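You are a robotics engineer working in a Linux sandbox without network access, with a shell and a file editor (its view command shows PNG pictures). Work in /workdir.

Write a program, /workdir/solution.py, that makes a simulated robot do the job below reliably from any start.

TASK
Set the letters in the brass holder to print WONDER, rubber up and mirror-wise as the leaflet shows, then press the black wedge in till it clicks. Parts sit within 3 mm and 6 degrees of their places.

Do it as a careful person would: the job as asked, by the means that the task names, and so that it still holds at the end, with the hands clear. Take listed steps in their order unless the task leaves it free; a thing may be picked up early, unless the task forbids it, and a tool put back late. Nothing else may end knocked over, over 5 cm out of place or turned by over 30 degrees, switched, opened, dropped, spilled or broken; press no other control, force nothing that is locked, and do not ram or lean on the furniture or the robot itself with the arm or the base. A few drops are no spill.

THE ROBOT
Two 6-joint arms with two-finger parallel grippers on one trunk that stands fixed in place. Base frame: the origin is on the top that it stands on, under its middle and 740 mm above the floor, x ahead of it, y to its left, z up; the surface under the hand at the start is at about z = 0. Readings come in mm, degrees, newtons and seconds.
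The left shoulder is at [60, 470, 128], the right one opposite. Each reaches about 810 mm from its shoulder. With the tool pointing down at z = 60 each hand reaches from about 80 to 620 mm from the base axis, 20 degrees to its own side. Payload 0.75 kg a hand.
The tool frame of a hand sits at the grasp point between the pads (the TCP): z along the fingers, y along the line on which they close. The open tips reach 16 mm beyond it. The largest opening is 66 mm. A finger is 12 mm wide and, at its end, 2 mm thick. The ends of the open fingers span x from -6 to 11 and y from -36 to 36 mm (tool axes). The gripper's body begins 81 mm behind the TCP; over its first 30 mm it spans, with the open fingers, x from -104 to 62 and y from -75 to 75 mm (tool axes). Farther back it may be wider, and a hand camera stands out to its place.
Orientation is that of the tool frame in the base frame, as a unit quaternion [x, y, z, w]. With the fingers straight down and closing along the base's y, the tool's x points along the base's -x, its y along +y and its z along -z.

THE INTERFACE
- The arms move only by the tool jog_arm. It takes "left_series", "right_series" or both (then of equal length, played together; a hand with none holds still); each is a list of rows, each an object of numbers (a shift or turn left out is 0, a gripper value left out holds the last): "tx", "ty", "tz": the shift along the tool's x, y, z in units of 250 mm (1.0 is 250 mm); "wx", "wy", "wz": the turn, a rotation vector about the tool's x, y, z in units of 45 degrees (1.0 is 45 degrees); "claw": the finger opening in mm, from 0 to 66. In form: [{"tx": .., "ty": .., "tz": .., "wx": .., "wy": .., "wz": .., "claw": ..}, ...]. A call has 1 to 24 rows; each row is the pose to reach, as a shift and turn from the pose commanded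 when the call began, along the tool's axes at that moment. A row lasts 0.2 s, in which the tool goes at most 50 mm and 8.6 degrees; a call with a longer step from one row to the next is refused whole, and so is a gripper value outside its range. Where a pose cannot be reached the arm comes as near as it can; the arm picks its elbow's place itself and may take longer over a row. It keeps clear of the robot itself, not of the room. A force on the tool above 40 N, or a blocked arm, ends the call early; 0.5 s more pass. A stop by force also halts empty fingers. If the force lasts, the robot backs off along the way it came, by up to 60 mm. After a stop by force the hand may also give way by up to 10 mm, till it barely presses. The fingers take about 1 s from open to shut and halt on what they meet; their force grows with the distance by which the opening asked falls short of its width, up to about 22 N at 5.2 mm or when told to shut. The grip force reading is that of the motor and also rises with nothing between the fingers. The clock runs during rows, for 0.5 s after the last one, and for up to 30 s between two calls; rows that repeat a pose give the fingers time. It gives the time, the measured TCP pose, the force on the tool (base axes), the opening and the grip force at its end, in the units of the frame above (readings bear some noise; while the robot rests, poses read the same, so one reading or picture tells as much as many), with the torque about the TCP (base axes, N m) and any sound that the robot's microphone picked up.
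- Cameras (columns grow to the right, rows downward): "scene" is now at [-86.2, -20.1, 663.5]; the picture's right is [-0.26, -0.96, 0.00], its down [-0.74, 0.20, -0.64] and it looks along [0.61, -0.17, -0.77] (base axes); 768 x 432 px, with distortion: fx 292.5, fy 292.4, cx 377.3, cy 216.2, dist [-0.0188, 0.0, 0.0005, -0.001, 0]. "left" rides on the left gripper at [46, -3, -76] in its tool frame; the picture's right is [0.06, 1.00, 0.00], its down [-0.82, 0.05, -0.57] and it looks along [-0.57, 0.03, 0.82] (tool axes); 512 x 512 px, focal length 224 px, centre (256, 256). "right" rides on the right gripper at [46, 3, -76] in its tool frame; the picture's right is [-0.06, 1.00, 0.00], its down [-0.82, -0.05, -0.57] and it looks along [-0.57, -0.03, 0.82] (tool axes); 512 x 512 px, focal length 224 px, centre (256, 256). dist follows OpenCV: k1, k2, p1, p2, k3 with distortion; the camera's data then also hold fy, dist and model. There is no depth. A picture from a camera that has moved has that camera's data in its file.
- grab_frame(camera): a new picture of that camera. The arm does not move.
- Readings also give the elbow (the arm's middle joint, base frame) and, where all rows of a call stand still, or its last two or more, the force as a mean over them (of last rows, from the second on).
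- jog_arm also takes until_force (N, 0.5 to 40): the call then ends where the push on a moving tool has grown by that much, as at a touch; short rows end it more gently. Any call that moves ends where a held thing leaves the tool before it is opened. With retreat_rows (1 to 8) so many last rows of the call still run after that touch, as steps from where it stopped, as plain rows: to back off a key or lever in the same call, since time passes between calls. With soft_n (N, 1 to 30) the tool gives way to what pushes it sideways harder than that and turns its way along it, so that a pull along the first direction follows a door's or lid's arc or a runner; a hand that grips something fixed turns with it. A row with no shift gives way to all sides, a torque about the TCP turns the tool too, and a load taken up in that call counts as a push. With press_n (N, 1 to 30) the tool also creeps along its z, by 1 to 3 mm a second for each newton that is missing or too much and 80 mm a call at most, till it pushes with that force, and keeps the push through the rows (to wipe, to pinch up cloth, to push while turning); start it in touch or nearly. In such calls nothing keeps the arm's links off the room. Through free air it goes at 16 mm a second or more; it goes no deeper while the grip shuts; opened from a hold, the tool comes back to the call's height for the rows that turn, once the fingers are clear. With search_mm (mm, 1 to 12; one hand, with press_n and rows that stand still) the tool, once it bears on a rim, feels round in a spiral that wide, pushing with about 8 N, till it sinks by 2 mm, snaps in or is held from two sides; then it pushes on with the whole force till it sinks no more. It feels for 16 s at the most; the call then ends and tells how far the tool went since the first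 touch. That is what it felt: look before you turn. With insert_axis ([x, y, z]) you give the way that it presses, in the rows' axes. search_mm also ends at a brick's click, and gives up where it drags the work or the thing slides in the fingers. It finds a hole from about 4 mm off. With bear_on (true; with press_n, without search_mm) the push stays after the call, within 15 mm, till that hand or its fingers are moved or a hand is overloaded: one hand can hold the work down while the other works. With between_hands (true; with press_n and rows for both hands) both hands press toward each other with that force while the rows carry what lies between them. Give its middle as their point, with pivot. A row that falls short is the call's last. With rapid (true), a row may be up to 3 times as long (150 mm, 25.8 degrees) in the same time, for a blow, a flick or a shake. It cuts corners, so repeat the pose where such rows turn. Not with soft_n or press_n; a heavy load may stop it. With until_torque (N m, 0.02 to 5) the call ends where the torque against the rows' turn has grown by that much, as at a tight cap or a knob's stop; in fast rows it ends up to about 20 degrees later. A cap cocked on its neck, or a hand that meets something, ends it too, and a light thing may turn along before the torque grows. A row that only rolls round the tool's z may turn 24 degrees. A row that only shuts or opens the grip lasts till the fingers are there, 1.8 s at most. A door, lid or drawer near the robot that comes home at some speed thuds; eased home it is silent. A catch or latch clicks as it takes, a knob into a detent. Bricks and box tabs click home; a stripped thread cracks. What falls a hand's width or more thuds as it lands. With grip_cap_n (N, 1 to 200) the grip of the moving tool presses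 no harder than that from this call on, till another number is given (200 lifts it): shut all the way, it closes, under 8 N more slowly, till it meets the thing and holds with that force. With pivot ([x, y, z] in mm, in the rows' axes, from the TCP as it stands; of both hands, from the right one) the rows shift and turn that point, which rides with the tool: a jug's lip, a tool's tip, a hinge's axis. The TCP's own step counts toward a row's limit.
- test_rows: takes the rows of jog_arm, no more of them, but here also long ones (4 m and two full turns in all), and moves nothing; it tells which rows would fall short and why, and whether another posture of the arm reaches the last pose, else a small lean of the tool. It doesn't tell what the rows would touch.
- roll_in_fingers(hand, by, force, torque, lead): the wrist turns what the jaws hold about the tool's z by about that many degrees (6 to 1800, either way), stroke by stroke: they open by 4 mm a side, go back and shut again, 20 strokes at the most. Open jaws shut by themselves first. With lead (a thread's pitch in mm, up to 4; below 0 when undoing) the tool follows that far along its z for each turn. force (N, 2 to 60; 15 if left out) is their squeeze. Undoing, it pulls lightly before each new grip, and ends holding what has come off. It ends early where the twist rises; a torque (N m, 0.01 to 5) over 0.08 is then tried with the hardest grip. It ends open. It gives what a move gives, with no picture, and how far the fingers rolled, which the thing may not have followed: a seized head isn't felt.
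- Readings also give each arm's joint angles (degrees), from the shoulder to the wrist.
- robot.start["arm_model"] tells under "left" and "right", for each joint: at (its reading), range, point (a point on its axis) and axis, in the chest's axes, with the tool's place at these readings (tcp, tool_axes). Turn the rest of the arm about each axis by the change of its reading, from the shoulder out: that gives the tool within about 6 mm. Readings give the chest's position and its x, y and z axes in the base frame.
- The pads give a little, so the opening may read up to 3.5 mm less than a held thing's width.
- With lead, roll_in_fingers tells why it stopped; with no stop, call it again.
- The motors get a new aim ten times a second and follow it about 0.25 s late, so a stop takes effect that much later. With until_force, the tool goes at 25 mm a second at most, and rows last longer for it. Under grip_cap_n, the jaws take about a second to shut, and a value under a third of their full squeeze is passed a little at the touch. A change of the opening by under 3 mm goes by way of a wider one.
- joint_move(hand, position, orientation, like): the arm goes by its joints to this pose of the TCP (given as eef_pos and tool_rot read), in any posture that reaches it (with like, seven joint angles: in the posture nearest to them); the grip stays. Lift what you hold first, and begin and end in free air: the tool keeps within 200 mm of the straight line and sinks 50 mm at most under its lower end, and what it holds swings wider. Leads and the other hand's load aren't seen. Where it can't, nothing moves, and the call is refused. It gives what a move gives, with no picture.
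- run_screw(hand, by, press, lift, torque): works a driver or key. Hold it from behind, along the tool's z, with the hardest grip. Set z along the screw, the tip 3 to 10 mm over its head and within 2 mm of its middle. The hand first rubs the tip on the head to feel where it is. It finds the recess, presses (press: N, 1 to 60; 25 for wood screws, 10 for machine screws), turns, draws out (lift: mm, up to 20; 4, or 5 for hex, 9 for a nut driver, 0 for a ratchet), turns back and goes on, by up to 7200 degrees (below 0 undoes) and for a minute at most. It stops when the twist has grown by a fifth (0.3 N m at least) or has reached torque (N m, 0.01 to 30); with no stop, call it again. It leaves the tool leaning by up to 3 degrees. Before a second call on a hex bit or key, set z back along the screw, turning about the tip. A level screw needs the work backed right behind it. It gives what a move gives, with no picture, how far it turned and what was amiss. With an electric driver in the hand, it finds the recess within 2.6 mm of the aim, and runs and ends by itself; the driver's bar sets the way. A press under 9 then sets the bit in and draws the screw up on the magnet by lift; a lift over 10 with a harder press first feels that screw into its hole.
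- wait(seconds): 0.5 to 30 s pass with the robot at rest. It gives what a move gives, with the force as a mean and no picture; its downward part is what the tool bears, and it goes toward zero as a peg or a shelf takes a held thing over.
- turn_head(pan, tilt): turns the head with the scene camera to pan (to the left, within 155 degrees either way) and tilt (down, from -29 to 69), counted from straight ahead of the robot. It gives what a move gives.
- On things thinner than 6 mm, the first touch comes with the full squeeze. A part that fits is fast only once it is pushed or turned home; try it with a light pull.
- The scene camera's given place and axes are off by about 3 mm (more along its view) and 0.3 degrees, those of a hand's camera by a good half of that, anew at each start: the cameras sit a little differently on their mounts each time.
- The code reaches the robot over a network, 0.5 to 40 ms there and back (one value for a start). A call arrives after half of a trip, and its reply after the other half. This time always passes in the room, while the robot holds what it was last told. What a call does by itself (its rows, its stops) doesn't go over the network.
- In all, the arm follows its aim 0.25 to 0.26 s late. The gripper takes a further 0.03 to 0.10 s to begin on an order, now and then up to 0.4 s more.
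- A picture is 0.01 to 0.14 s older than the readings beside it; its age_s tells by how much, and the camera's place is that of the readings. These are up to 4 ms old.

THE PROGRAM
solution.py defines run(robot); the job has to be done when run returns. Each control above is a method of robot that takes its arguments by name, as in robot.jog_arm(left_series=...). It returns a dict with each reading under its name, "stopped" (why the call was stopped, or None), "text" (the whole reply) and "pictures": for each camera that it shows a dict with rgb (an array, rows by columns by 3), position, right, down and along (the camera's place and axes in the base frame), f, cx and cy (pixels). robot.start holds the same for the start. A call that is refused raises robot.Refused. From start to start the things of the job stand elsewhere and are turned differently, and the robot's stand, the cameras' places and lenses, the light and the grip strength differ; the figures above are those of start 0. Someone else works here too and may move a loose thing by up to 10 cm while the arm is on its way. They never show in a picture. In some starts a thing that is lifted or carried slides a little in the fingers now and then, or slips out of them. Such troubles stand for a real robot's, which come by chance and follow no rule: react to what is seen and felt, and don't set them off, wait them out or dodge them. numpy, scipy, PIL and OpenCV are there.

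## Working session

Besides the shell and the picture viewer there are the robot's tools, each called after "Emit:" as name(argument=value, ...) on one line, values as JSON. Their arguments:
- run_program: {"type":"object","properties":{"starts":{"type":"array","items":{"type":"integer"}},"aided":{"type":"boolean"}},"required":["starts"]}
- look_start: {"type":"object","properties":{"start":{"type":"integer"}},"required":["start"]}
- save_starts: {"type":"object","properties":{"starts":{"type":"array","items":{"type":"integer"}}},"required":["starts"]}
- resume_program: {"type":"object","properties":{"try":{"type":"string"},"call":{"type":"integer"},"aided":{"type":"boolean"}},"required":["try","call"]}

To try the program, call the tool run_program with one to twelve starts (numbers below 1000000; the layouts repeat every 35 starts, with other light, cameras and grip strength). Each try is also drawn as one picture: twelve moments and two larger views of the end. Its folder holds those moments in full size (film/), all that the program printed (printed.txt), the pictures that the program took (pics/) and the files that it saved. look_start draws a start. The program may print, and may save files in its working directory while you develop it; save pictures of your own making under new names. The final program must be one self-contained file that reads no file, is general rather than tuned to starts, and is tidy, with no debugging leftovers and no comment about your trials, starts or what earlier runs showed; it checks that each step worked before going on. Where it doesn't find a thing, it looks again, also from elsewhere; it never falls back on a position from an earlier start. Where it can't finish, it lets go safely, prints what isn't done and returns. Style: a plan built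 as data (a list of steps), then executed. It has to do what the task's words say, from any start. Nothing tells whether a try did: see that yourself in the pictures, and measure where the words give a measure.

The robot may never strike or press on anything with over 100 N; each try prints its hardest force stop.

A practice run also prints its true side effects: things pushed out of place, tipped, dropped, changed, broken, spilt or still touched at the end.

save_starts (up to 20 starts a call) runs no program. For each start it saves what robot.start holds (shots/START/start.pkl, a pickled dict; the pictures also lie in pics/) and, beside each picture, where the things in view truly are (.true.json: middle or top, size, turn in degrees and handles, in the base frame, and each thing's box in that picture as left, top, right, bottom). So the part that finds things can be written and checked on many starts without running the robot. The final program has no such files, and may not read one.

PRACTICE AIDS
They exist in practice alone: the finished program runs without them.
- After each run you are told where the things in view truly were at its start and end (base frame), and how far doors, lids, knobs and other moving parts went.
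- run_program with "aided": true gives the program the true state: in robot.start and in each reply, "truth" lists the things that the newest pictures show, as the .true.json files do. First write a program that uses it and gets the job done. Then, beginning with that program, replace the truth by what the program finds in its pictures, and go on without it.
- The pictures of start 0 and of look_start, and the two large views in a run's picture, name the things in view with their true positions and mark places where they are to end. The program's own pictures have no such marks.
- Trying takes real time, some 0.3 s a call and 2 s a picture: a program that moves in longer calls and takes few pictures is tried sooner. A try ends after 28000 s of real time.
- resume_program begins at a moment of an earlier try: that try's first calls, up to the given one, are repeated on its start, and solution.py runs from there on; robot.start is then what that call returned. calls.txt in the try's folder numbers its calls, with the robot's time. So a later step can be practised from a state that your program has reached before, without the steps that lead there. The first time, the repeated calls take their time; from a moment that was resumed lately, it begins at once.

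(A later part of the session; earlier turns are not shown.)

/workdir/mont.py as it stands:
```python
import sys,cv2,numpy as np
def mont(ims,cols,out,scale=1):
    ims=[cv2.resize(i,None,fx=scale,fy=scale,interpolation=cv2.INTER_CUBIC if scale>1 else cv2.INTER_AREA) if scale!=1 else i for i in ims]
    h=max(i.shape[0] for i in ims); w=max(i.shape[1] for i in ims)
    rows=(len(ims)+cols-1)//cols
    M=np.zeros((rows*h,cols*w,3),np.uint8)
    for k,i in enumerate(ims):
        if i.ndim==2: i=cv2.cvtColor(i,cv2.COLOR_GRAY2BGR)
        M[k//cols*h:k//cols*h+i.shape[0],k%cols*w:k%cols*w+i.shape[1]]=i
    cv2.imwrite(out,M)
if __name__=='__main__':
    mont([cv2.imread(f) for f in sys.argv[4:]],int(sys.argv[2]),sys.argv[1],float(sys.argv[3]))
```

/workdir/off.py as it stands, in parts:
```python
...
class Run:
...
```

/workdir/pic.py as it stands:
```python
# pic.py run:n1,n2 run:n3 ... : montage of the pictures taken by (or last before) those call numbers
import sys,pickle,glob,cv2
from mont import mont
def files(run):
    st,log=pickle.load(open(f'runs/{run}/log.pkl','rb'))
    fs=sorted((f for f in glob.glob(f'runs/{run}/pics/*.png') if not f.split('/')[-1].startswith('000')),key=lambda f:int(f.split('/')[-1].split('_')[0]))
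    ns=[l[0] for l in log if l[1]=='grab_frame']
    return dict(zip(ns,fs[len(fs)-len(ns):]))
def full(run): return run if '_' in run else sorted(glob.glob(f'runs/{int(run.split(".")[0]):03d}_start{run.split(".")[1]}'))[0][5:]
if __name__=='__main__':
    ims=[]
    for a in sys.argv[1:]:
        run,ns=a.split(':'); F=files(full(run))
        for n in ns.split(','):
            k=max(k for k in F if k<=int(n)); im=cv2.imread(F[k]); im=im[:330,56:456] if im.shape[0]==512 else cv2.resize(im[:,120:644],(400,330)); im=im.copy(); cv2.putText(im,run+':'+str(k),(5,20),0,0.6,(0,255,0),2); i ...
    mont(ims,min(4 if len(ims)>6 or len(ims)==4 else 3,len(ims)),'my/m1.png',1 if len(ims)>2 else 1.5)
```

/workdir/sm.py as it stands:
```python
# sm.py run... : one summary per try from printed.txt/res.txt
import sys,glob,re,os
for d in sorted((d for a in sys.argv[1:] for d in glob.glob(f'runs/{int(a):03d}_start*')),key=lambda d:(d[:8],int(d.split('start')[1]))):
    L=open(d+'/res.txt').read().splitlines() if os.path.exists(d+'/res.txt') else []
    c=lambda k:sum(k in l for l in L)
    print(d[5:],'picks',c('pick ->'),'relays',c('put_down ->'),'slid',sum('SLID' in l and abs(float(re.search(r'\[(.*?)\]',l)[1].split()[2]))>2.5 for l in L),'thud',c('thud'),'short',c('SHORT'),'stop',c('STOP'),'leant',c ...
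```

Emit:
run_program(starts=[18,32,35,36,37,38,39,40,41,42,43,44], aided=true)

```text
start 18: the program ran to its end; ended at 489 s after 2270 calls; force stops 0; side effects: none; picture: runs/025_start18/film.png
truly, at the start (base frame, mm): brass letter holder middle [229.0, -312.0, 12.0], turned 49.0 degrees; letter r stamp middle [344.0, -374.0, 16.0], turned 166.0 degrees; letter e stamp middle [383.0, -166.0, 16.0], turned -100.0 degrees; letter d stamp middle [248.0, -208.0, 16.0], turned -144.0 degrees; letter n stamp middle [321.0, -109.0, 16.0], turned -84.0 degrees; letter o stamp middle [341.0, -330.0, 16.0], turned 37.0 degrees; letter w stamp middle [382.0, -78.0, 16.0], turned 163.0 degrees; locking wedge middle [179.0, -419.0, 14.0], turned -35.0 degrees; shrine column middle [423.0, 345.0, 69.0], turned -90.0 degrees; letter s stamp middle [338.0, -460.0, 16.0], turned -90.0 degrees; shrine plinth middle [318.0, 495.0, 10.0], turned -90.0 degrees; shrine column middle [423.0, 285.0, 69.0], turned -90.0 degrees; column stand middle [423.0, 315.0, 10.0], turned -90.0 degrees; leaflet middle [627.0, 495.0, 133.0], turned -90.0 degrees; shrine roof middle [298.0, 270.0, 22.0], turned -90.0 degrees; leaflet middle [613.0, -275.0, 133.0], turned -94.0 degrees
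truly, at the end (base frame, mm): brass letter holder middle [225.0, -317.0, 12.0], turned 49.0 degrees; letter r stamp middle [187.0, -362.0, 27.0], turned 49.0 degrees; letter e stamp middle [197.0, -350.0, 27.0], turned 49.0 degrees; letter d stamp middle [208.0, -337.0, 27.0], turned 49.0 degrees; letter n stamp middle [220.0, -323.0, 27.0], turned 49.0 degrees; letter o stamp middle [233.0, -307.0, 27.0], turned 49.0 degrees; letter w stamp middle [249.0, -289.0, 27.0], turned 49.0 degrees; locking wedge middle [263.0, -272.0, 25.0], turned 50.0 degrees; shrine column middle [423.0, 345.0, 69.0], turned -90.0 degrees; shrine plinth middle [318.0, 495.0, 10.0], turned -90.0 degrees; letter s stamp middle [338.0, -460.0, 16.0], turned -90.0 degrees; shrine column middle [423.0, 285.0, 69.0], turned -90.0 degrees; column stand middle [423.0, 315.0, 10.0], turned -90.0 degrees; leaflet middle [627.0, 495.0, 133.0], turned -90.0 degrees; shrine roof middle [298.0, 270.0, 22.0], turned -90.0 degrees; brass finial middle [413.0, 220.0, 15.0], turned -90.0 degrees
Trying to press the wedge in till it clicks: the wedge is no longer there.
Trying to press the wedge in till it clicks: the wedge is no longer there.
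Trying to press the wedge in till it clicks: the wedge is not where it was.
Trying to press the wedge in till it clicks: the wedge is no longer there.
Trying to press the wedge in till it clicks: the wedge is no longer there.
Trying to press the wedge in till it clicks: the wedge is no longer there.
Trying to press the wedge in till it clicks: the wedge is not where it was.
WONDER is set and the wedge has clicked.
calls 2270 clock 488.6 cpu 42

start 32: the program ran to its end; ended at 280 s after 202 calls; force stops 0; side effects: none; picture: runs/025_start32/film.png
truly, at the start (base frame, mm): brass letter holder middle [301.0, -274.0, 12.0], turned 59.0 degrees; letter r stamp middle [289.0, -397.0, 16.0], turned 57.0 degrees; letter e stamp middle [423.0, 10.0, 16.0], turned -110.0 degrees; letter d stamp middle [420.0, -241.0, 16.0], turned -111.0 degrees; letter n stamp middle [413.0, -351.0, 16.0], turned -166.0 degrees; letter o stamp middle [357.0, -54.0, 16.0], turned -113.0 degrees; letter w stamp middle [190.0, -6.0, 16.0], turned -47.0 degrees; locking wedge middle [140.0, -178.0, 14.0], turned 58.0 degrees; shrine column middle [423.0, 395.0, 69.0], turned -90.0 degrees; shrine column middle [423.0, 335.0, 69.0], turned -90.0 degrees; letter s stamp middle [338.0, -410.0, 16.0], turned -90.0 degrees; shrine plinth middle [318.0, 545.0, 10.0], turned -90.0 degrees; column stand middle [423.0, 365.0, 10.0], turned -90.0 degrees; leaflet middle [626.0, 545.0, 133.0], turned -90.0 degrees; shrine roof middle [298.0, 320.0, 22.0], turned -90.0 degrees; brass finial middle [413.0, 270.0, 15.0], turned -90.0 degrees
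truly, at the end (base frame, mm): brass letter holder middle [301.0, -275.0, 12.0], turned 59.0 degrees; letter r stamp middle [271.0, -325.0, 27.0], turned 59.0 degrees; letter e stamp middle [279.0, -311.0, 27.0], turned 59.0 degrees; letter d stamp middle [287.0, -297.0, 27.0], turned 59.0 degrees; letter n stamp middle [297.0, -281.0, 27.0], turned -121.0 degrees; letter o stamp middle [308.0, -263.0, 27.0], turned -121.0 degrees; letter w stamp middle [320.0, -242.0, 27.0], turned 60.0 degrees; locking wedge middle [331.0, -223.0, 25.0], turned 60.0 degrees; shrine column middle [423.0, 395.0, 69.0], turned -90.0 degrees; shrine column middle [423.0, 335.0, 69.0], turned -90.0 degrees; letter s stamp middle [338.0, -410.0, 16.0], turned -90.0 degrees; shrine plinth middle [318.0, 545.0, 10.0], turned -90.0 degrees; column stand middle [423.0, 365.0, 10.0], turned -90.0 degrees; leaflet middle [626.0, 545.0, 133.0], turned -90.0 degrees; shrine roof middle [298.0, 320.0, 22.0], turned -90.0 degrees; brass finial middle [413.0, 270.0, 15.0], turned -90.0 degrees
WONDER is set and the wedge has clicked.
calls 202 clock 279.7 cpu 9

start 35: the program ran to its end; ended at 333 s after 369 calls; force stops 0; side effects: none; picture: runs/025_start35/film.png
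truly, at the start (base frame, mm): brass letter holder middle [235.0, -272.0, 12.0], turned 178.0 degrees; letter r stamp middle [136.0, -375.0, 16.0], turned -94.0 degrees; letter e stamp middle [486.0, -43.0, 16.0], turned -175.0 degrees; letter d stamp middle [317.0, -208.0, 16.0], turned 33.0 degrees; letter n stamp middle [350.0, -257.0, 16.0], turned 27.0 degrees; letter o stamp middle [288.0, -494.0, 16.0], turned -105.0 degrees; letter w stamp middle [234.0, -133.0, 16.0], turned 35.0 degrees; locking wedge middle [280.0, -387.0, 14.0], turned -150.0 degrees; shrine column middle [423.0, 395.0, 69.0], turned -90.0 degrees; shrine column middle [423.0, 335.0, 69.0], turned -90.0 degrees; letter s stamp middle [338.0, -410.0, 16.0], turned -90.0 degrees; shrine plinth middle [318.0, 545.0, 10.0], turned -90.0 degrees; column stand middle [423.0, 365.0, 10.0], turned -90.0 degrees; leaflet middle [627.0, 545.0, 133.0], turned -90.0 degrees; shrine roof middle [298.0, 320.0, 22.0], turned -90.0 degrees; brass finial middle [413.0, 270.0, 15.0], turned -90.0 degrees
truly, at the end (base frame, mm): brass letter holder middle [236.0, -266.0, 12.0], turned 179.0 degrees; letter r stamp middle [295.0, -268.0, 27.0], turned 179.0 degrees; letter e stamp middle [279.0, -267.0, 27.0], turned 179.0 degrees; letter d stamp middle [262.0, -267.0, 27.0], turned 179.0 degrees; letter n stamp middle [244.0, -266.0, 27.0], turned 179.0 degrees; letter o stamp middle [223.0, -266.0, 27.0], turned 179.0 degrees; letter w stamp middle [199.0, -265.0, 27.0], turned 179.0 degrees; locking wedge middle [177.0, -265.0, 25.0], turned 179.0 degrees; shrine column middle [423.0, 395.0, 69.0], turned -90.0 degrees; shrine column middle [423.0, 335.0, 69.0], turned -90.0 degrees; shrine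 plinth middle [318.0, 545.0, 10.0], turned -90.0 degrees; column stand middle [423.0, 365.0, 10.0], turned -90.0 degrees; letter s stamp middle [338.0, -410.0, 16.0], turned -90.0 degrees; leaflet middle [627.0, 545.0, 133.0], turned -90.0 degrees; shrine roof middle [298.0, 320.0, 22.0], turned -90.0 degrees; brass finial middle [413.0, 270.0, 15.0], turned -90.0 degrees
WONDER is set and the wedge has clicked.
calls 369 clock 333.4 cpu 10

start 36: the program ran to its end; ended at 418 s after 279 calls; force stops 0; side effects: none; picture: runs/025_start36/film.png
truly, at the start (base frame, mm): brass letter holder middle [299.0, -206.0, 12.0], turned -153.0 degrees; letter r stamp middle [399.0, -77.0, 16.0], turned -17.0 degrees; letter e stamp middle [356.0, 132.0, 16.0], turned 19.0 degrees; letter d stamp middle [165.0, -225.0, 16.0], turned -144.0 degrees; letter n stamp middle [244.0, -401.0, 16.0], turned -80.0 degrees; letter o stamp middle [291.0, -360.0, 16.0], turned -122.0 degrees; letter w stamp middle [242.0, -122.0, 16.0], turned 170.0 degrees; locking wedge middle [319.0, 14.0, 14.0], turned 15.0 degrees; shrine column middle [423.0, 395.0, 69.0], turned -90.0 degrees; shrine column middle [423.0, 335.0, 69.0], turned -90.0 degrees; letter s stamp middle [338.0, -410.0, 16.0], turned -90.0 degrees; shrine plinth middle [318.0, 545.0, 10.0], turned -90.0 degrees; column stand middle [423.0, 365.0, 10.0], turned -90.0 degrees; leaflet middle [627.0, 545.0, 133.0], turned -90.0 degrees; shrine roof middle [298.0, 320.0, 22.0], turned -90.0 degrees; brass finial middle [413.0, 270.0, 15.0], turned -90.0 degrees
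truly, at the end (base frame, mm): brass letter holder middle [300.0, -206.0, 12.0], turned -153.0 degrees; letter r stamp middle [352.0, -179.0, 27.0], turned -153.0 degrees; letter e stamp middle [337.0, -186.0, 27.0], turned -152.0 degrees; letter d stamp middle [323.0, -194.0, 27.0], turned -152.0 degrees; letter n stamp middle [306.0, -202.0, 27.0], turned 28.0 degrees; letter o stamp middle [288.0, -212.0, 27.0], turned 28.0 degrees; letter w stamp middle [267.0, -223.0, 27.0], turned -152.0 degrees; locking wedge middle [247.0, -233.0, 25.0], turned 27.0 degrees; shrine column middle [423.0, 395.0, 69.0], turned -90.0 degrees; shrine column middle [423.0, 335.0, 69.0], turned -90.0 degrees; letter s stamp middle [338.0, -410.0, 16.0], turned -90.0 degrees; shrine plinth middle [318.0, 545.0, 10.0], turned -90.0 degrees; column stand middle [423.0, 365.0, 10.0], turned -90.0 degrees; leaflet middle [627.0, 545.0, 133.0], turned -90.0 degrees; shrine roof middle [298.0, 320.0, 22.0], turned -90.0 degrees; brass finial middle [413.0, 270.0, 15.0], turned -90.0 degrees
Trying to set the R: stopped in row 9 (right hand): the held thing left the tool; the commanded pose is now the measured one.
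Trying to set the R: the R is not where it was.
WONDER is set and the wedge has clicked.
calls 279 clock 417.8 cpu 12

start 37: the program ran to its end; ended at 298 s after 200 calls; force stops 0; side effects: none; picture: runs/025_start37/film.png
truly, at the start (base frame, mm): brass letter holder middle [298.0, -189.0, 12.0], turned -82.0 degrees; letter r stamp middle [424.0, -357.0, 16.0], turned 88.0 degrees; letter e stamp middle [448.0, -74.0, 16.0], turned -31.0 degrees; letter d stamp middle [396.0, -93.0, 16.0], turned -177.0 degrees; letter n stamp middle [265.0, -359.0, 16.0], turned -176.0 degrees; letter o stamp middle [345.0, -60.0, 16.0], turned -23.0 degrees; letter w stamp middle [93.0, -111.0, 16.0], turned 70.0 degrees; locking wedge middle [181.0, -51.0, 14.0], turned -1.0 degrees; shrine column middle [423.0, 395.0, 69.0], turned -90.0 degrees; shrine column middle [423.0, 335.0, 69.0], turned -90.0 degrees; letter s stamp middle [338.0, -410.0, 16.0], turned -90.0 degrees; shrine plinth middle [318.0, 545.0, 10.0], turned -90.0 degrees; column stand middle [423.0, 365.0, 10.0], turned -90.0 degrees; leaflet middle [627.0, 545.0, 133.0], turned -90.0 degrees; shrine roof middle [298.0, 320.0, 22.0], turned -90.0 degrees; brass finial middle [413.0, 270.0, 15.0], turned -90.0 degrees
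truly, at the end (base frame, mm): brass letter holder middle [297.0, -189.0, 12.0], turned -82.0 degrees; letter r stamp middle [289.0, -131.0, 27.0], turned -82.0 degrees; letter e stamp middle [291.0, -147.0, 27.0], turned -82.0 degrees; letter d stamp middle [294.0, -163.0, 27.0], turned -82.0 degrees; letter n stamp middle [296.0, -182.0, 27.0], turned 98.0 degrees; letter o stamp middle [300.0, -202.0, 27.0], turned 98.0 degrees; letter w stamp middle [303.0, -226.0, 27.0], turned -82.0 degrees; locking wedge middle [306.0, -248.0, 25.0], turned -82.0 degrees; shrine column middle [423.0, 395.0, 69.0], turned -90.0 degrees; letter s stamp middle [338.0, -410.0, 16.0], turned -90.0 degrees; shrine column middle [423.0, 335.0, 69.0], turned -90.0 degrees; shrine plinth middle [318.0, 545.0, 10.0], turned -90.0 degrees; column stand middle [423.0, 365.0, 10.0], turned -90.0 degrees; leaflet middle [627.0, 545.0, 133.0], turned -90.0 degrees; shrine roof middle [298.0, 320.0, 22.0], turned -90.0 degrees; brass finial middle [413.0, 270.0, 15.0], turned -90.0 degrees
WONDER is set and the wedge has clicked.
calls 200 clock 297.5 cpu 7

start 38: the program ran to its end; ended at 289 s after 202 calls; force stops 0; side effects: none; picture: runs/025_start38/film.png
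truly, at the start (base frame, mm): brass letter holder middle [265.0, -253.0, 12.0], turned -111.0 degrees; letter r stamp middle [373.0, -453.0, 16.0], turned 107.0 degrees; letter e stamp middle [408.0, -151.0, 16.0], turned -3.0 degrees; letter d stamp middle [385.0, -69.0, 16.0], turned 124.0 degrees; letter n stamp middle [463.0, -214.0, 16.0], turned -39.0 degrees; letter o stamp middle [301.0, -129.0, 16.0], turned -125.0 degrees; letter w stamp middle [431.0, -65.0, 16.0], turned 173.0 degrees; locking wedge middle [363.0, -238.0, 14.0], turned 48.0 degrees; shrine column middle [423.0, 395.0, 69.0], turned -90.0 degrees; shrine column middle [423.0, 335.0, 69.0], turned -90.0 degrees; shrine plinth middle [318.0, 545.0, 10.0], turned -90.0 degrees; column stand middle [423.0, 365.0, 10.0], turned -90.0 degrees; leaflet middle [627.0, 545.0, 133.0], turned -90.0 degrees; shrine roof middle [298.0, 320.0, 22.0], turned -90.0 degrees; brass finial middle [413.0, 270.0, 15.0], turned -90.0 degrees; brass finial middle [413.0, 220.0, 15.0], turned -90.0 degrees
truly, at the end (base frame, mm): brass letter holder middle [265.0, -253.0, 12.0], turned -111.0 degrees; letter r stamp middle [286.0, -198.0, 27.0], turned -111.0 degrees; letter e stamp middle [280.0, -213.0, 27.0], turned -111.0 degrees; letter d stamp middle [275.0, -228.0, 27.0], turned -111.0 degrees; letter n stamp middle [268.0, -246.0, 27.0], turned 69.0 degrees; letter o stamp middle [261.0, -265.0, 27.0], turned 70.0 degrees; letter w stamp middle [252.0, -288.0, 27.0], turned -110.0 degrees; locking wedge middle [244.0, -309.0, 25.0], turned -111.0 degrees; shrine column middle [423.0, 395.0, 69.0], turned -90.0 degrees; shrine column middle [423.0, 335.0, 69.0], turned -90.0 degrees; shrine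 plinth middle [318.0, 545.0, 10.0], turned -90.0 degrees; column stand middle [423.0, 365.0, 10.0], turned -90.0 degrees; letter s stamp middle [338.0, -410.0, 16.0], turned -90.0 degrees; leaflet middle [627.0, 545.0, 133.0], turned -90.0 degrees; shrine roof middle [298.0, 320.0, 22.0], turned -90.0 degrees; brass finial middle [413.0, 270.0, 15.0], turned -90.0 degrees
WONDER is set and the wedge has clicked.
calls 202 clock 289.2 cpu 9

start 39: the program ran to its end; ended at 306 s after 209 calls; force stops 0; side effects: none; picture: runs/025_start39/film.png
truly, at the start (base frame, mm): brass letter holder middle [253.0, -241.0, 12.0], turned 169.0 degrees; letter r stamp middle [452.0, -135.0, 16.0], turned -163.0 degrees; letter e stamp middle [444.0, -234.0, 16.0], turned -78.0 degrees; letter d stamp middle [407.0, -78.0, 16.0], turned 22.0 degrees; letter n stamp middle [318.0, -334.0, 16.0], turned 27.0 degrees; letter o stamp middle [343.0, -109.0, 16.0], turned 58.0 degrees; letter w stamp middle [323.0, 42.0, 16.0], turned -32.0 degrees; locking wedge middle [430.0, -308.0, 14.0], turned -169.0 degrees; shrine column middle [423.0, 395.0, 69.0], turned -90.0 degrees; shrine column middle [423.0, 335.0, 69.0], turned -90.0 degrees; shrine plinth middle [318.0, 545.0, 10.0], turned -90.0 degrees; column stand middle [423.0, 365.0, 10.0], turned -90.0 degrees; leaflet middle [626.0, 545.0, 133.0], turned -90.0 degrees; shrine roof middle [298.0, 320.0, 22.0], turned -90.0 degrees; brass finial middle [413.0, 270.0, 15.0], turned -90.0 degrees; brass finial middle [413.0, 220.0, 15.0], turned -90.0 degrees
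truly, at the end (base frame, mm): brass letter holder middle [254.0, -240.0, 12.0], turned 169.0 degrees; letter r stamp middle [311.0, -251.0, 27.0], turned 169.0 degrees; letter e stamp middle [296.0, -248.0, 27.0], turned 169.0 degrees; letter d stamp middle [280.0, -244.0, 27.0], turned 169.0 degrees; letter n stamp middle [261.0, -241.0, 27.0], turned 169.0 degrees; letter o stamp middle [241.0, -237.0, 27.0], turned 169.0 degrees; letter w stamp middle [217.0, -232.0, 27.0], turned 169.0 degrees; locking wedge middle [196.0, -228.0, 25.0], turned 169.0 degrees; shrine column middle [423.0, 395.0, 69.0], turned -90.0 degrees; shrine column middle [423.0, 335.0, 69.0], turned -90.0 degrees; shrine plinth middle [318.0, 545.0, 10.0], turned -90.0 degrees; column stand middle [423.0, 365.0, 10.0], turned -90.0 degrees; letter s stamp middle [338.0, -410.0, 16.0], turned -90.0 degrees; leaflet middle [626.0, 545.0, 133.0], turned -90.0 degrees; shrine roof middle [298.0, 320.0, 22.0], turned -90.0 degrees; brass finial middle [413.0, 270.0, 15.0], turned -90.0 degrees
Trying to press the wedge in till it clicks: the wedge is no longer there.
WONDER is set and the wedge has clicked.
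calls 209 clock 306.4 cpu 9

start 40: the program ran to its end; ended at 470 s after 369 calls; force stops 0; side effects: none; picture: runs/025_start40/film.png
truly, at the start (base frame, mm): brass letter holder middle [223.0, 115.0, 12.0], turned -83.0 degrees; letter r stamp middle [434.0, -168.0, 16.0], turned -56.0 degrees; letter e stamp middle [298.0, -27.0, 16.0], turned 71.0 degrees; letter d stamp middle [337.0, -178.0, 16.0], turned -19.0 degrees; letter n stamp middle [197.0, -427.0, 16.0], turned 129.0 degrees; letter o stamp middle [137.0, -186.0, 16.0], turned 55.0 degrees; letter w stamp middle [424.0, -9.0, 16.0], turned -138.0 degrees; locking wedge middle [306.0, -83.0, 14.0], turned -116.0 degrees; leaflet middle [573.0, -193.0, 133.0], turned -92.0 degrees; letter a stamp middle [218.0, -20.0, 16.0], turned -90.0 degrees; brass finial middle [363.0, 220.0, 15.0], turned -90.0 degrees; brass finial middle [363.0, 270.0, 15.0], turned -90.0 degrees; letter s stamp middle [288.0, -410.0, 16.0], turned -90.0 degrees; shrine column middle [373.0, 335.0, 69.0], turned -90.0 degrees; moss paint tub middle [628.0, 105.0, 23.0], turned -90.0 degrees; shrine roof middle [248.0, 320.0, 22.0], turned -90.0 degrees
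truly, at the end (base frame, mm): brass letter holder middle [223.0, 121.0, 12.0], turned -83.0 degrees; letter r stamp middle [215.0, 179.0, 27.0], turned -83.0 degrees; letter e stamp middle [217.0, 163.0, 27.0], turned -83.0 degrees; letter d stamp middle [219.0, 147.0, 27.0], turned -83.0 degrees; letter n stamp middle [222.0, 128.0, 27.0], turned -83.0 degrees; letter o stamp middle [224.0, 108.0, 27.0], turned 97.0 degrees; letter w stamp middle [227.0, 84.0, 27.0], turned -83.0 degrees; locking wedge middle [230.0, 62.0, 25.0], turned 98.0 degrees; shrine column middle [373.0, 395.0, 69.0], turned -90.0 degrees; shrine column middle [373.0, 335.0, 69.0], turned -90.0 degrees; leaflet middle [576.0, 545.0, 133.0], turned -90.0 degrees; column stand middle [373.0, 365.0, 10.0], turned -90.0 degrees; letter s stamp middle [288.0, -410.0, 16.0], turned -90.0 degrees; shrine plinth middle [268.0, 545.0, 10.0], turned -90.0 degrees; brass finial middle [363.0, 270.0, 15.0], turned -90.0 degrees; shrine roof middle [248.0, 320.0, 22.0], turned -90.0 degrees
Trying to set the O: the O is not where it was.
WONDER is set and the wedge has clicked.
calls 369 clock 469.7 cpu 13

start 41: the program ran to its end; ended at 362 s after 314 calls; force stops 0; side effects: none; picture: runs/025_start41/film.png
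truly, at the start (base frame, mm): brass letter holder middle [197.0, -231.0, 12.0], turned -4.0 degrees; letter r stamp middle [190.0, -409.0, 16.0], turned 79.0 degrees; letter e stamp middle [399.0, -200.0, 16.0], turned 141.0 degrees; letter d stamp middle [290.0, -136.0, 16.0], turned -93.0 degrees; letter n stamp middle [305.0, -218.0, 16.0], turned 131.0 degrees; letter o stamp middle [414.0, -158.0, 16.0], turned -70.0 degrees; letter w stamp middle [351.0, -115.0, 16.0], turned 156.0 degrees; locking wedge middle [352.0, -217.0, 14.0], turned 78.0 degrees; shrine column middle [423.0, 395.0, 69.0], turned -90.0 degrees; shrine column middle [423.0, 335.0, 69.0], turned -90.0 degrees; shrine plinth middle [318.0, 545.0, 10.0], turned -90.0 degrees; column stand middle [423.0, 365.0, 10.0], turned -90.0 degrees; leaflet middle [626.0, 545.0, 133.0], turned -90.0 degrees; shrine roof middle [298.0, 320.0, 22.0], turned -90.0 degrees; brass finial middle [413.0, 270.0, 15.0], turned -90.0 degrees; brass finial middle [413.0, 220.0, 15.0], turned -90.0 degrees
truly, at the end (base frame, mm): brass letter holder middle [197.0, -232.0, 12.0], turned -5.0 degrees; letter r stamp middle [138.0, -228.0, 27.0], turned -5.0 degrees; letter e stamp middle [154.0, -229.0, 27.0], turned -5.0 degrees; letter d stamp middle [170.0, -230.0, 27.0], turned -5.0 degrees; letter n stamp middle [189.0, -232.0, 27.0], turned -5.0 degrees; letter o stamp middle [210.0, -234.0, 27.0], turned 175.0 degrees; letter w stamp middle [234.0, -235.0, 27.0], turned -5.0 degrees; locking wedge middle [256.0, -237.0, 25.0], turned 175.0 degrees; shrine column middle [423.0, 395.0, 69.0], turned -90.0 degrees; shrine column middle [423.0, 335.0, 69.0], turned -90.0 degrees; shrine plinth middle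 [318.0, 545.0, 10.0], turned -90.0 degrees; column stand middle [423.0, 365.0, 10.0], turned -90.0 degrees; letter s stamp middle [338.0, -410.0, 16.0], turned -90.0 degrees; leaflet middle [626.0, 545.0, 133.0], turned -90.0 degrees; shrine roof middle [298.0, 320.0, 22.0], turned -90.0 degrees; brass finial middle [413.0, 270.0, 15.0], turned -90.0 degrees
WONDER is set and the wedge has clicked.
calls 314 clock 361.5 cpu 12

start 42: the program ran to its end; ended at 426 s after 266 calls; force stops 0; side effects: none; picture: runs/025_start42/film.png
truly, at the start (base frame, mm): brass letter holder middle [278.0, 67.0, 12.0], turned -1.0 degrees; letter r stamp middle [280.0, -288.0, 16.0], turned 171.0 degrees; letter e stamp middle [24.0, -203.0, 16.0], turned 109.0 degrees; letter d stamp middle [307.0, -140.0, 16.0], turned -80.0 degrees; letter n stamp middle [262.0, -10.0, 16.0], turned -118.0 degrees; letter o stamp middle [257.0, -139.0, 16.0], turned 133.0 degrees; letter w stamp middle [181.0, -74.0, 16.0], turned 51.0 degrees; locking wedge middle [348.0, -133.0, 14.0], turned -179.0 degrees; leaflet middle [505.0, -176.0, 133.0], turned -98.0 degrees; brass finial middle [313.0, 220.0, 15.0], turned -90.0 degrees; letter a stamp middle [168.0, -20.0, 16.0], turned -90.0 degrees; brass finial middle [313.0, 270.0, 15.0], turned -90.0 degrees; moss paint tub middle [578.0, 105.0, 23.0], turned -90.0 degrees; shrine column middle [323.0, 335.0, 69.0], turned -90.0 degrees; letter s stamp middle [238.0, -410.0, 16.0], turned -90.0 degrees; indigo paint tub middle [598.0, 175.0, 23.0], turned -72.0 degrees
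truly, at the end (base frame, mm): brass letter holder middle [278.0, 66.0, 12.0], turned -1.0 degrees; letter r stamp middle [220.0, 67.0, 27.0], turned -1.0 degrees; letter e stamp middle [236.0, 67.0, 27.0], turned -1.0 degrees; letter d stamp middle [252.0, 67.0, 27.0], turned -1.0 degrees; letter n stamp middle [271.0, 67.0, 27.0], turned 179.0 degrees; letter o stamp middle [291.0, 67.0, 27.0], turned -1.0 degrees; letter w stamp middle [316.0, 66.0, 27.0], turned -1.0 degrees; locking wedge middle [338.0, 66.0, 25.0], turned 180.0 degrees; shrine column middle [323.0, 395.0, 69.0], turned -90.0 degrees; leaflet middle [527.0, 545.0, 133.0], turned -90.0 degrees; shrine column middle [323.0, 335.0, 69.0], turned -90.0 degrees; column stand middle [323.0, 365.0, 10.0], turned -90.0 degrees; letter s stamp middle [238.0, -410.0, 16.0], turned -90.0 degrees; plum paint tub middle [578.0, -495.0, 23.0], turned -105.0 degrees; shrine plinth middle [218.0, 545.0, 10.0], turned -90.0 degrees; brass finial middle [313.0, 270.0, 15.0], turned -90.0 degrees
WONDER is set and the wedge has clicked.
calls 266 clock 425.5 cpu 11

start 43: the program ran to its end; ended at 372 s after 294 calls; force stops 0; side effects: none; picture: runs/025_start43/film.png
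truly, at the start (base frame, mm): brass letter holder middle [128.0, -22.0, 12.0], turned 67.0 degrees; letter r stamp middle [277.0, -191.0, 16.0], turned 106.0 degrees; letter e stamp middle [429.0, -356.0, 16.0], turned 146.0 degrees; letter d stamp middle [472.0, -131.0, 16.0], turned -135.0 degrees; letter n stamp middle [251.0, -268.0, 16.0], turned -120.0 degrees; letter o stamp middle [413.0, -249.0, 16.0], turned -110.0 degrees; letter w stamp middle [488.0, -286.0, 16.0], turned 16.0 degrees; locking wedge middle [452.0, 29.0, 14.0], turned 165.0 degrees; shrine column middle [423.0, 345.0, 69.0], turned -90.0 degrees; letter s stamp middle [338.0, -460.0, 16.0], turned -90.0 degrees; shrine column middle [423.0, 285.0, 69.0], turned -90.0 degrees; shrine plinth middle [318.0, 495.0, 10.0], turned -90.0 degrees; leaflet middle [627.0, 495.0, 133.0], turned -90.0 degrees; column stand middle [423.0, 315.0, 10.0], turned -90.0 degrees; leaflet middle [626.0, -269.0, 133.0], turned -91.0 degrees; shrine roof middle [298.0, 270.0, 22.0], turned -90.0 degrees
truly, at the end (base frame, mm): brass letter holder middle [127.0, -25.0, 12.0], turned 67.0 degrees; letter r stamp middle [104.0, -78.0, 27.0], turned 67.0 degrees; letter e stamp middle [110.0, -64.0, 27.0], turned 67.0 degrees; letter d stamp middle [117.0, -49.0, 27.0], turned 67.0 degrees; letter n stamp middle [124.0, -31.0, 27.0], turned -113.0 degrees; letter o stamp middle [132.0, -13.0, 27.0], turned -113.0 degrees; letter w stamp middle [142.0, 9.0, 27.0], turned 67.0 degrees; locking wedge middle [151.0, 30.0, 25.0], turned 66.0 degrees; shrine column middle [423.0, 345.0, 69.0], turned -90.0 degrees; letter s stamp middle [338.0, -460.0, 16.0], turned -90.0 degrees; shrine plinth middle [318.0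, 495.0, 10.0], turned -90.0 degrees; shrine column middle [423.0, 285.0, 69.0], turned -90.0 degrees; leaflet middle [627.0, 495.0, 133.0], turned -90.0 degrees; column stand middle [423.0, 315.0, 10.0], turned -90.0 degrees; shrine roof middle [298.0, 270.0, 22.0], turned -90.0 degrees; brass finial middle [413.0, 220.0, 15.0], turned -90.0 degrees
WONDER is set and the wedge has clicked.
calls 294 clock 371.6 cpu 13

start 44: the program ran to its end; ended at 305 s after 351 calls; force stops 0; side effects: letter r is still touched; picture: runs/025_start44/film.png
truly, at the start (base frame, mm): brass letter holder middle [180.0, -325.0, 12.0], turned 47.0 degrees; letter r stamp middle [274.0, -261.0, 16.0], turned -104.0 degrees; letter e stamp middle [316.0, -312.0, 16.0], turned -169.0 degrees; letter d stamp middle [344.0, -91.0, 16.0], turned 21.0 degrees; letter n stamp middle [265.0, -178.0, 16.0], turned 107.0 degrees; letter o stamp middle [432.0, -224.0, 16.0], turned 145.0 degrees; letter w stamp middle [398.0, -100.0, 16.0], turned 53.0 degrees; locking wedge middle [299.0, -512.0, 14.0], turned 108.0 degrees; shrine column middle [423.0, 345.0, 69.0], turned -90.0 degrees; shrine plinth middle [318.0, 495.0, 10.0], turned -90.0 degrees; letter s stamp middle [338.0, -460.0, 16.0], turned -90.0 degrees; shrine column middle [423.0, 285.0, 69.0], turned -90.0 degrees; leaflet middle [627.0, 495.0, 133.0], turned -90.0 degrees; column stand middle [423.0, 315.0, 10.0], turned -90.0 degrees; shrine roof middle [298.0, 270.0, 22.0], turned -90.0 degrees; brass finial middle [413.0, 220.0, 15.0], turned -90.0 degrees
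truly, at the end (base frame, mm): brass letter holder middle [174.0, -332.0, 12.0], turned 46.0 degrees; letter r stamp middle [133.0, -374.0, 27.0], turned 47.0 degrees; letter e stamp middle [144.0, -363.0, 27.0], turned 47.0 degrees; letter d stamp middle [156.0, -351.0, 27.0], turned 47.0 degrees; letter n stamp middle [169.0, -337.0, 27.0], turned -133.0 degrees; letter o stamp middle [183.0, -323.0, 27.0], turned -133.0 degrees; letter w stamp middle [199.0, -305.0, 27.0], turned 47.0 degrees; locking wedge middle [215.0, -289.0, 25.0], turned 47.0 degrees; shrine column middle [423.0, 345.0, 69.0], turned -90.0 degrees; letter s stamp middle [338.0, -460.0, 16.0], turned -90.0 degrees; shrine plinth middle [318.0, 495.0, 10.0], turned -90.0 degrees; shrine column middle [423.0, 285.0, 69.0], turned -90.0 degrees; leaflet middle [627.0, 495.0, 133.0], turned -90.0 degrees; column stand middle [423.0, 315.0, 10.0], turned -90.0 degrees; shrine roof middle [298.0, 270.0, 22.0], turned -90.0 degrees; leaflet middle [594.0, -238.0, 133.0], turned -94.0 degrees
WONDER is set and the wedge has clicked.
calls 351 clock 304.5 cpu 13
```

View /workdir/runs/025_start44/film.png

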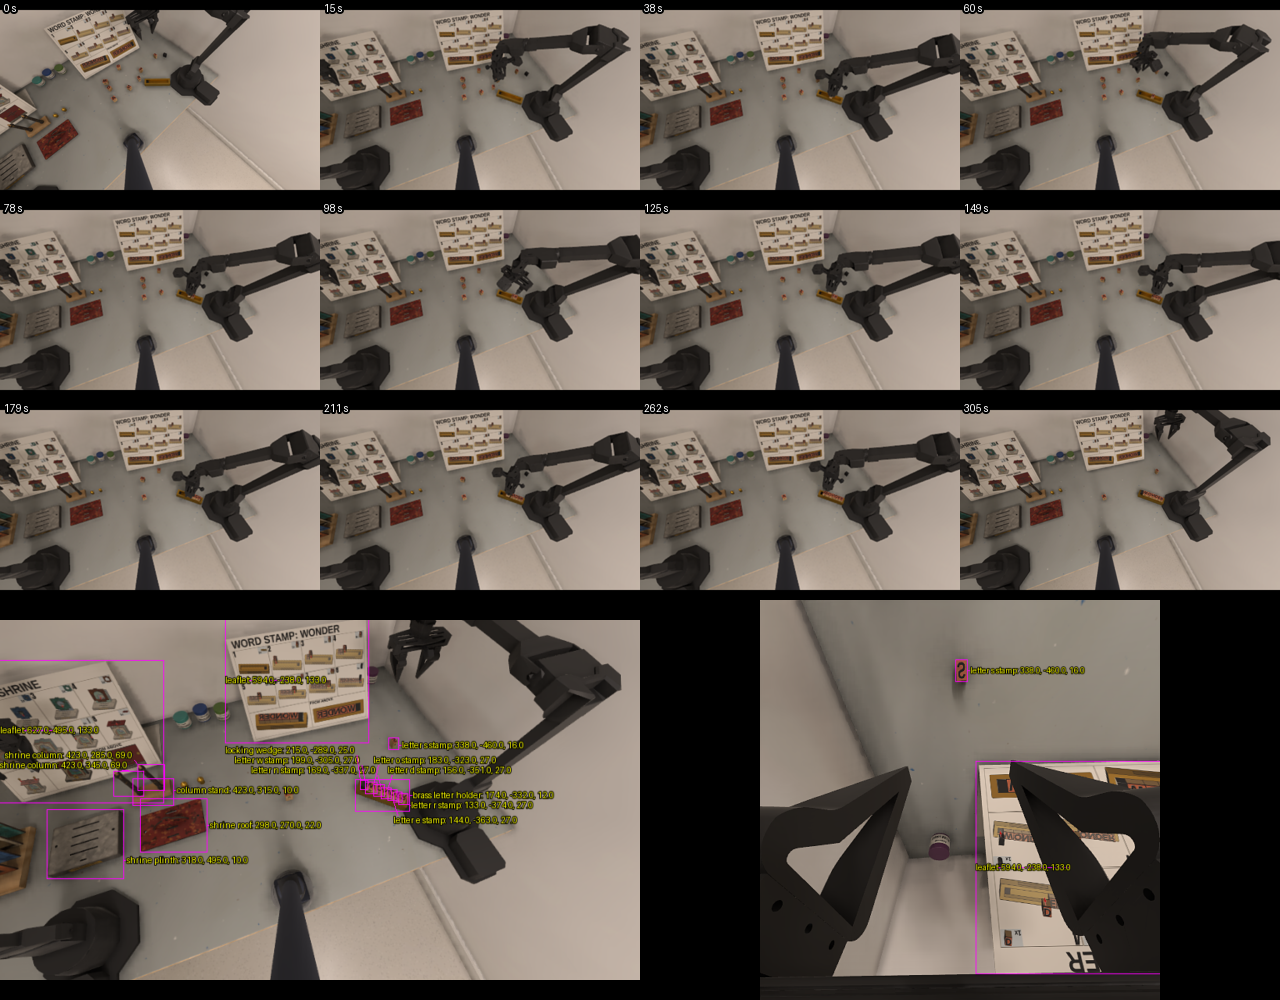

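```bash
cd /workdir; python3 sm.py 25; ls runs/025_start44/film; tail -22 runs/025_start44/res.txt | cut -c1-200; awk '/pick wedge/{f=1} f' runs/025_start18/res.txt | grep -v "fit make_out" | cut -c1-170 | head -60
```

```text
025_start18 picks 15 relays 1 slid 1 thud 0 short 0 stop 0 leant 0 maxF 18 left 0 calls 2269
025_start32 picks 7 relays 0 slid 2 thud 0 short 0 stop 0 leant 0 maxF 10 left 0 calls 201
025_start35 picks 9 relays 1 slid 0 thud 0 short 0 stop 0 leant 0 maxF 18 left 0 calls 368
025_start36 picks 8 relays 1 slid 1 thud 0 short 0 stop 1 leant 0 maxF 11 left 1 calls 278
025_start37 picks 7 relays 0 slid 0 thud 0 short 0 stop 0 leant 0 maxF 12 left 0 calls 199
025_start38 picks 7 relays 0 slid 1 thud 0 short 0 stop 0 leant 0 maxF 27 left 0 calls 201
025_start39 picks 7 relays 0 slid 2 thud 0 short 0 stop 0 leant 0 maxF 12 left 0 calls 208
025_start40 picks 9 relays 2 slid 0 thud 0 short 0 stop 0 leant 0 maxF 10 left 3 calls 367
025_start41 picks 9 relays 2 slid 0 thud 0 short 0 stop 0 leant 0 maxF 15 left 0 calls 313
025_start42 picks 9 relays 2 slid 0 thud 0 short 0 stop 0 leant 0 maxF 8 left 5 calls 265
025_start43 picks 7 relays 0 slid 0 thud 0 short 0 stop 0 leant 0 maxF 11 left 1 calls 292
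025_start44 picks 7 relays 0 slid 1 thud 0 short 0 stop 0 leant 0 maxF 11 left 0 calls 350
00_0s.png
01_15s.png
02_38s.png
03_60s.png
04_78s.png
05_98s.png
06_125s.png
07_149s.png
08_179s.png
09_211s.png
10_262s.png
11_305s.png
313   255     push piece [ 8.3 -0.4 10.3] [ 0.1 -0.2  0.1] F [-0.6  0.5  3.5] w 21.2
314   258     push piece [ 0.3  0.1 11.9] [ 0.2 -0.6 -0.1] F [ 7.   0.7 -0.6] w 21.2
319   265  sight_holder -> [ 173.1 -331.4   -1.2] [ 0.  -0.  48.8] 
319   265  check_row -> slack 0.5 TRUE W dxyz [-0.4  0.8 11. ] yaw 0 tilt 0
319   265  pick wedge
327   271   study -> S(337,-458,93) wedge(297,-512,111) A(263,-71,-87) strangers [(399, 165), (399, 214)] off [-0.   0.3  0.3 -0.6  0.3  0.3]
327   271     fit sight_piece 0.73 n11 a5 [ 0.  -0.   0.4] [ 0.  -0.  -0.3]
327   271   sight_piece -> [ 298.  -512.7    0.4] [ -0.    0.  111.3] true [ 299. -512.    0.] [  0.   0. 108.]
329   273     fit sight_piece 0.76 n16 a8 [ 0.4  0.3 -0.8] [ 0.   0.1 -0.4]
329   273   sight_piece -> [ 297.5 -512.4   -0.4] [ -0.    0.  110.9] true [ 299. -512.    0.] [  0.   0. 108.]
333   278  pick -> wedge right w 21.2 direct 1 hold [ 4.4  0.  32.2] pitch 12
333   278  insert wedge cost 2.9 slack 0 entry 0
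335   281     SLID [-0.  -0.  -2.7] [-0.  0.  0.] {'on_brass': True}
335   281   sight_holder -> piece [42.9  0.8 60.6] [-0.2 -0.6 -0. ] TRUE wedge dxyz [41.8  2.5 60. ] yaw 1 tilt 1
339   286   sight_holder -> piece [ 0.8  2.1 30.2] [4.9 0.1 0.1] TRUE wedge dxyz [ 0.7  1.8 29. ] yaw 1 tilt 5
341   288     push piece [ 1.2  2.6 22.1] [ 4.9 -0.4 -0.4] F [-0.1 -1.  10.3] w 20.9
342   290     push piece [ 0.5 -1.6 21.4] [ 4.7 -0.1  0.1] F [-1.4  0.9  0.7] w 20.9
343   291     push piece [ 1.3 -1.  18.2] [ 0.3 -0.8 -0.1] F [2.6 1.3 0. ] w 20.9
344   293   HEARD snap [-0.8, 1.8, 3.7] [-0.4, 0.4, 0.4]
344   293     push piece [ 1.2  0.1 11.4] [ 0.2 -0.  -0. ] F [0.8 1.8 3.7] w 20.9
350   301  sight_holder -> [ 173.3 -331.6   -1.2] [ 0.   0.  48.4] 
350   301  check_row -> slack 0.0 TRUE wedge dxyz [ 0.7  0.4 11. ] yaw 1 tilt 0
236   257  pick wedge
358   260   study -> A(273,-75,-89) S(339,-465,92) strangers [(193, -325)] off [-0.1 -0.4 -0.4  5.6 -0.6 -0.2]
358   260   !! pick the wedge is no longer there
358   260  recover 
361   263  survey -> A(273,-75,-89) S(339,-465,92) strangers [(129, -605), (179, -412)] H [ 226.4 -311.4    0. ] [ 0.   0.  49.7]
361   263  pick wedge
366   266   study -> A(273,-75,-89) S(339,-465,92) wedge(187,-429,146) strangers [(129, -605), (181, -386)] off [-0.1 -0.4 -0.4  5.6 -0.6 -0.2]
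478   275   study -> A(273,-75,-89) S(339,-465,92) wedge(187,-429,146) strangers [(129, -605), (181, -386)] off [-0.1 -0.4 -0.4  5.6 -0.6 -0.2]
478   275   sight_piece -> [ 172.9 -428.9   -2.9] [  0.   -0.  146.2] true [ 179. -419.    0.] [  0.   0. -35.]
479   275  pick -> None right w 34.8 direct 0 hold None
479   275  pick wedge
557   278   study -> A(273,-75,-89) S(339,-465,92) wedge(175,-430,145) strangers [(129, -605), (181, -386)] off [-0.1 -0.4 -0.4  5.6 -0.7  0. ]
557   278     fit sight_piece 0.73 n8 a7 [ 4.3  0.  -3.3] [-0.  -0.   0.3]
557   278   sight_piece -> [ 175.6 -430.5   -3.3] [  0.   -0.  145.9] true [ 179. -419.    0.] [  0.   0. -35.]
558   278  pick -> None right w 34.8 direct 0 hold None
558   278  pick wedge
690   286   study -> A(273,-75,-89) S(343,-467,91) strangers [(129, -605), (165, -375)] off [-0.1 -0.4 -0.4  5.6 -0.7  0. ]
690   286   !! pick the wedge is no longer there
690   286  recover 
694   290  survey -> A(273,-75,-89) S(343,-467,91) strangers [(165, -375), (129, -604), (178, -412)] H [ 226.4 -311.4    0. ] [ 0.   0.  49.7]
694   290  pick wedge
699   293   study -> A(273,-75,-89) S(343,-467,91) wedge(187,-429,146) strangers [(129, -604), (182, -386)] off [-0.1 -0.4 -0.4  5.6 -0.7  0. ]
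841   302   study -> A(273,-75,-89) S(343,-467,91) wedge(187,-429,146) strangers [(129, -604), (182, -386)] off [-0.1 -0.4 -0.4  5.6 -0.7  0. ]
841   302     fit sight_piece 0.64 n9 a9 [-1.6 -0.4  0.9] [-0.1  0.   0.2]
841   302   sight_piece -> [ 191.1 -438.4    0.9] [ -0.   -0.  146.4] true [ 179. -419.    0.] [  0.   0. -35.]
846   306     fit sight_piece 0.52 n13 a13 [ 1.3  0.5 -0.5] [ 0.1 -0.   0.4]
846   306     fit sight_piece 0.46 n6 a6 [ 0.1 -0.   0.4] [-0. -0.  0.]
846   306   !! pick the wedge is not where it was
846   306  recover 
847   308  pick wedge
859   310   study -> A(273,-75,-89) S(343,-467,91) wedge(189,-430,146) strangers [(129, -604)] off [-0.1 -0.4 -0.4  5.6 -0.7  0.1]
980   324   study -> A(273,-75,-89) S(343,-467,91) wedge(174,-429,146) strangers [(129, -604), (171, -386), (191, -396)] off [-0.1 -0.4 -0.4  5.6 -0.7  0.1]
980   324     fit sight_piece 0.41 n7 a3 [ 2.6  1.3 -5.4] [ 0.  -0.  -0.9]
980   324   sight_piece -> [ 174.9 -429.6   -0. ] [  0.    0.  146.5] true [ 179. -419.    0.] [  0.   0. -35.]
981   324  pick -> None right w 34.8 direct 1 hold None
981   324  pick wedge
1077   329   study -> A(273,-75,-89) S(343,-467,91) strangers [(129, -604), (171, -386), (191, -396)] off [-0.1 -0.4 -0.4  5.6 -0.7  0.1]
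1077   329   !! pick the wedge is no longer there
1077   329  recover 
1080   333  survey -> A(273,-75,-89) S(343,-467,91) strangers [(171, -386), (191, -396), (129, -605), (179, -412)] H [ 226.4 -311.4    0. ] [ 0.   0.  49.7]
1080   333  pick wedge
1084   336   study -> A(273,-75,-89) S(343,-467,91) wedge(188,-429,146) strangers [(129, -605)] off [-0.1 -0.4 -0.4  5.6 -0.7  0.1]
1230   344   study -> A(273,-75,-89) S(343,-467,91) strangers [(129, -605)] off [-0.1 -0.4 -0.4  5.6 -0.7  0.1]
1230   344   !! pick the wedge is no longer there
1230   344  recover 
1234   351  survey -> A(273,-75,-89) S(343,-467,91) strangers [(128, -605), (179, -412)] H [ 226.4 -311.4    0. ] [ 0.   0.  49.7]
1234   351  pick wedge
1239   354   study -> A(273,-75,-89) S(343,-467,91) wedge(187,-429,146) strangers [(128, -605), (182, -386)] off [-0.1 -0.4 -0.4  5.6 -0.7  0.1]
1361   358   study -> A(273,-75,-89) S(343,-467,91) wedge(185,-430,146) strangers [(128, -605), (182, -386)] off [-0.1 -0.4 -0.4  5.6 -0.7  0.1]
1361   358     fit sight_piece 0.78 n14 a8 [ 0.  -0.  -0.2] [-0.  0.  0.]
1361   358   sight_piece -> [ 185.9 -430.5   -0.2] [ -0.    0.  146.6] true [ 179. -419.    0.] [  0.   0. -35.]
1362   358  pick -> None right w 35.9 direct 0 hold None
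1362   358  pick wedge
1481   363   study -> A(273,-75,-89) S(343,-467,91) wedge(175,-429,146) strangers [(128, -605), (161, -373), (203, -382)] off [-0.1 -0.4 -0.4  5.6 -0.7  0.1]
1481   363     fit sight_piece 0.40 n6 a6 [-0.1  0.  -1.5] [ 0. -0. -0.]
1481   363   sight_piece -> [ 175.8 -429.9   -1.8] [ -0.    0.  146.3] true [ 179. -419.    0.] [  0.   0. -35.]
1482   363  pick -> None right w 35.9 direct 1 hold None
1482   363  pick wedge
1601   369   study -> A(273,-75,-89) S(343,-467,91) strangers [(128, -605), (203, -382)] off [-0.1 -0.4 -0.4  5.6 -0.7  0.1]
1601   369   !! pick the wedge is no longer there
```

```bash
cd /workdir; ls runs/025_start44; python3 - <<'E'
from off import *
r=Run('25.44'); ns=sorted(r.F); print(ns[:8],ns[-4:])
a=cv2.imread(r.F[ns[-1]]); b=cv2.imread(r.F[ns[3]]); c=cv2.imread('runs/025_start44/film/11_305s.png'); print(c.shape)
g=lambda im:np.uint8(255*(im/255.)**0.6)
h,w=c.shape[:2]; c=cv2.resize(c[int(.28*h):int(.78*h),int(.52*w):int(.52*w)+int(.5*h)],(512,512),interpolation=cv2.INTER_CUBIC)
mont([g(b),g(a),g(c)],3,'my/m1.png',1)
print([ (l[0],l[3]['right_joint angles']) for l in r.log if 'right_joint angles' in l[3]][-1])
E
grep check_row runs/025_start44/res.txt; grep -E "sight_holder -> \[" runs/025_start44/res.txt; grep -l . runs/*_start9/res.txt
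```

```text
calls.txt
film
film.png
log.pkl
pics
printed.txt
rec.pkl
res.txt
solution.py
[1, 4, 6, 8, 10, 54, 56, 62] [333, 335, 339, 350]
(400, 640, 3)
(351, [-0.3, -5.6, 0.0, 96.0, 0.6, 88.4, -0.8])
105    52  check_row -> slack 41.5 TRUE R dxyz [40.9 -0.1 11. ] yaw 0 tilt 0
157    98  check_row -> slack 30.0 TRUE E dxyz [25.4 -0.1 11. ] yaw 0 tilt 0
216   152  check_row -> slack 16.0 TRUE D dxyz [ 6.1  0.  11. ] yaw 0 tilt 0
268   193  check_row -> slack 0.0 TRUE N dxyz [-0.  -0.4 11. ] yaw 0 tilt 0
292   228  check_row -> slack 0.5 TRUE O dxyz [ 0.5  0.5 11. ] yaw 0 tilt 0
319   265  check_row -> slack 0.5 TRUE W dxyz [-0.4  0.8 11. ] yaw 0 tilt 0
350   301  check_row -> slack 0.0 TRUE wedge dxyz [ 0.7  0.4 11. ] yaw 1 tilt 0
  8     8  sight_holder -> [ 177.7 -323.7   -1. ] [ 0.  -0.  49.3] 
105    52  sight_holder -> [ 179.3 -325.    -1.4] [ 0.   0.  49.3] 
157    98  sight_holder -> [ 176.2 -325.3    0.1] [ 0.   0.  49.3] 
216   152  sight_holder -> [ 172.9 -331.7   -1.8] [ 0.  -0.  49.2] 
268   193  sight_holder -> [ 173.5 -331.5   -1.3] [ 0.  -0.  48.8] 
292   228  sight_holder -> [ 173.4 -330.9   -1.3] [ 0.  -0.  48.7] 
319   265  sight_holder -> [ 173.1 -331.4   -1.2] [ 0.  -0.  48.8] 
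350   301  sight_holder -> [ 173.3 -331.6   -1.2] [ 0.   0.  48.4] 
runs/018_start9/res.txt
```

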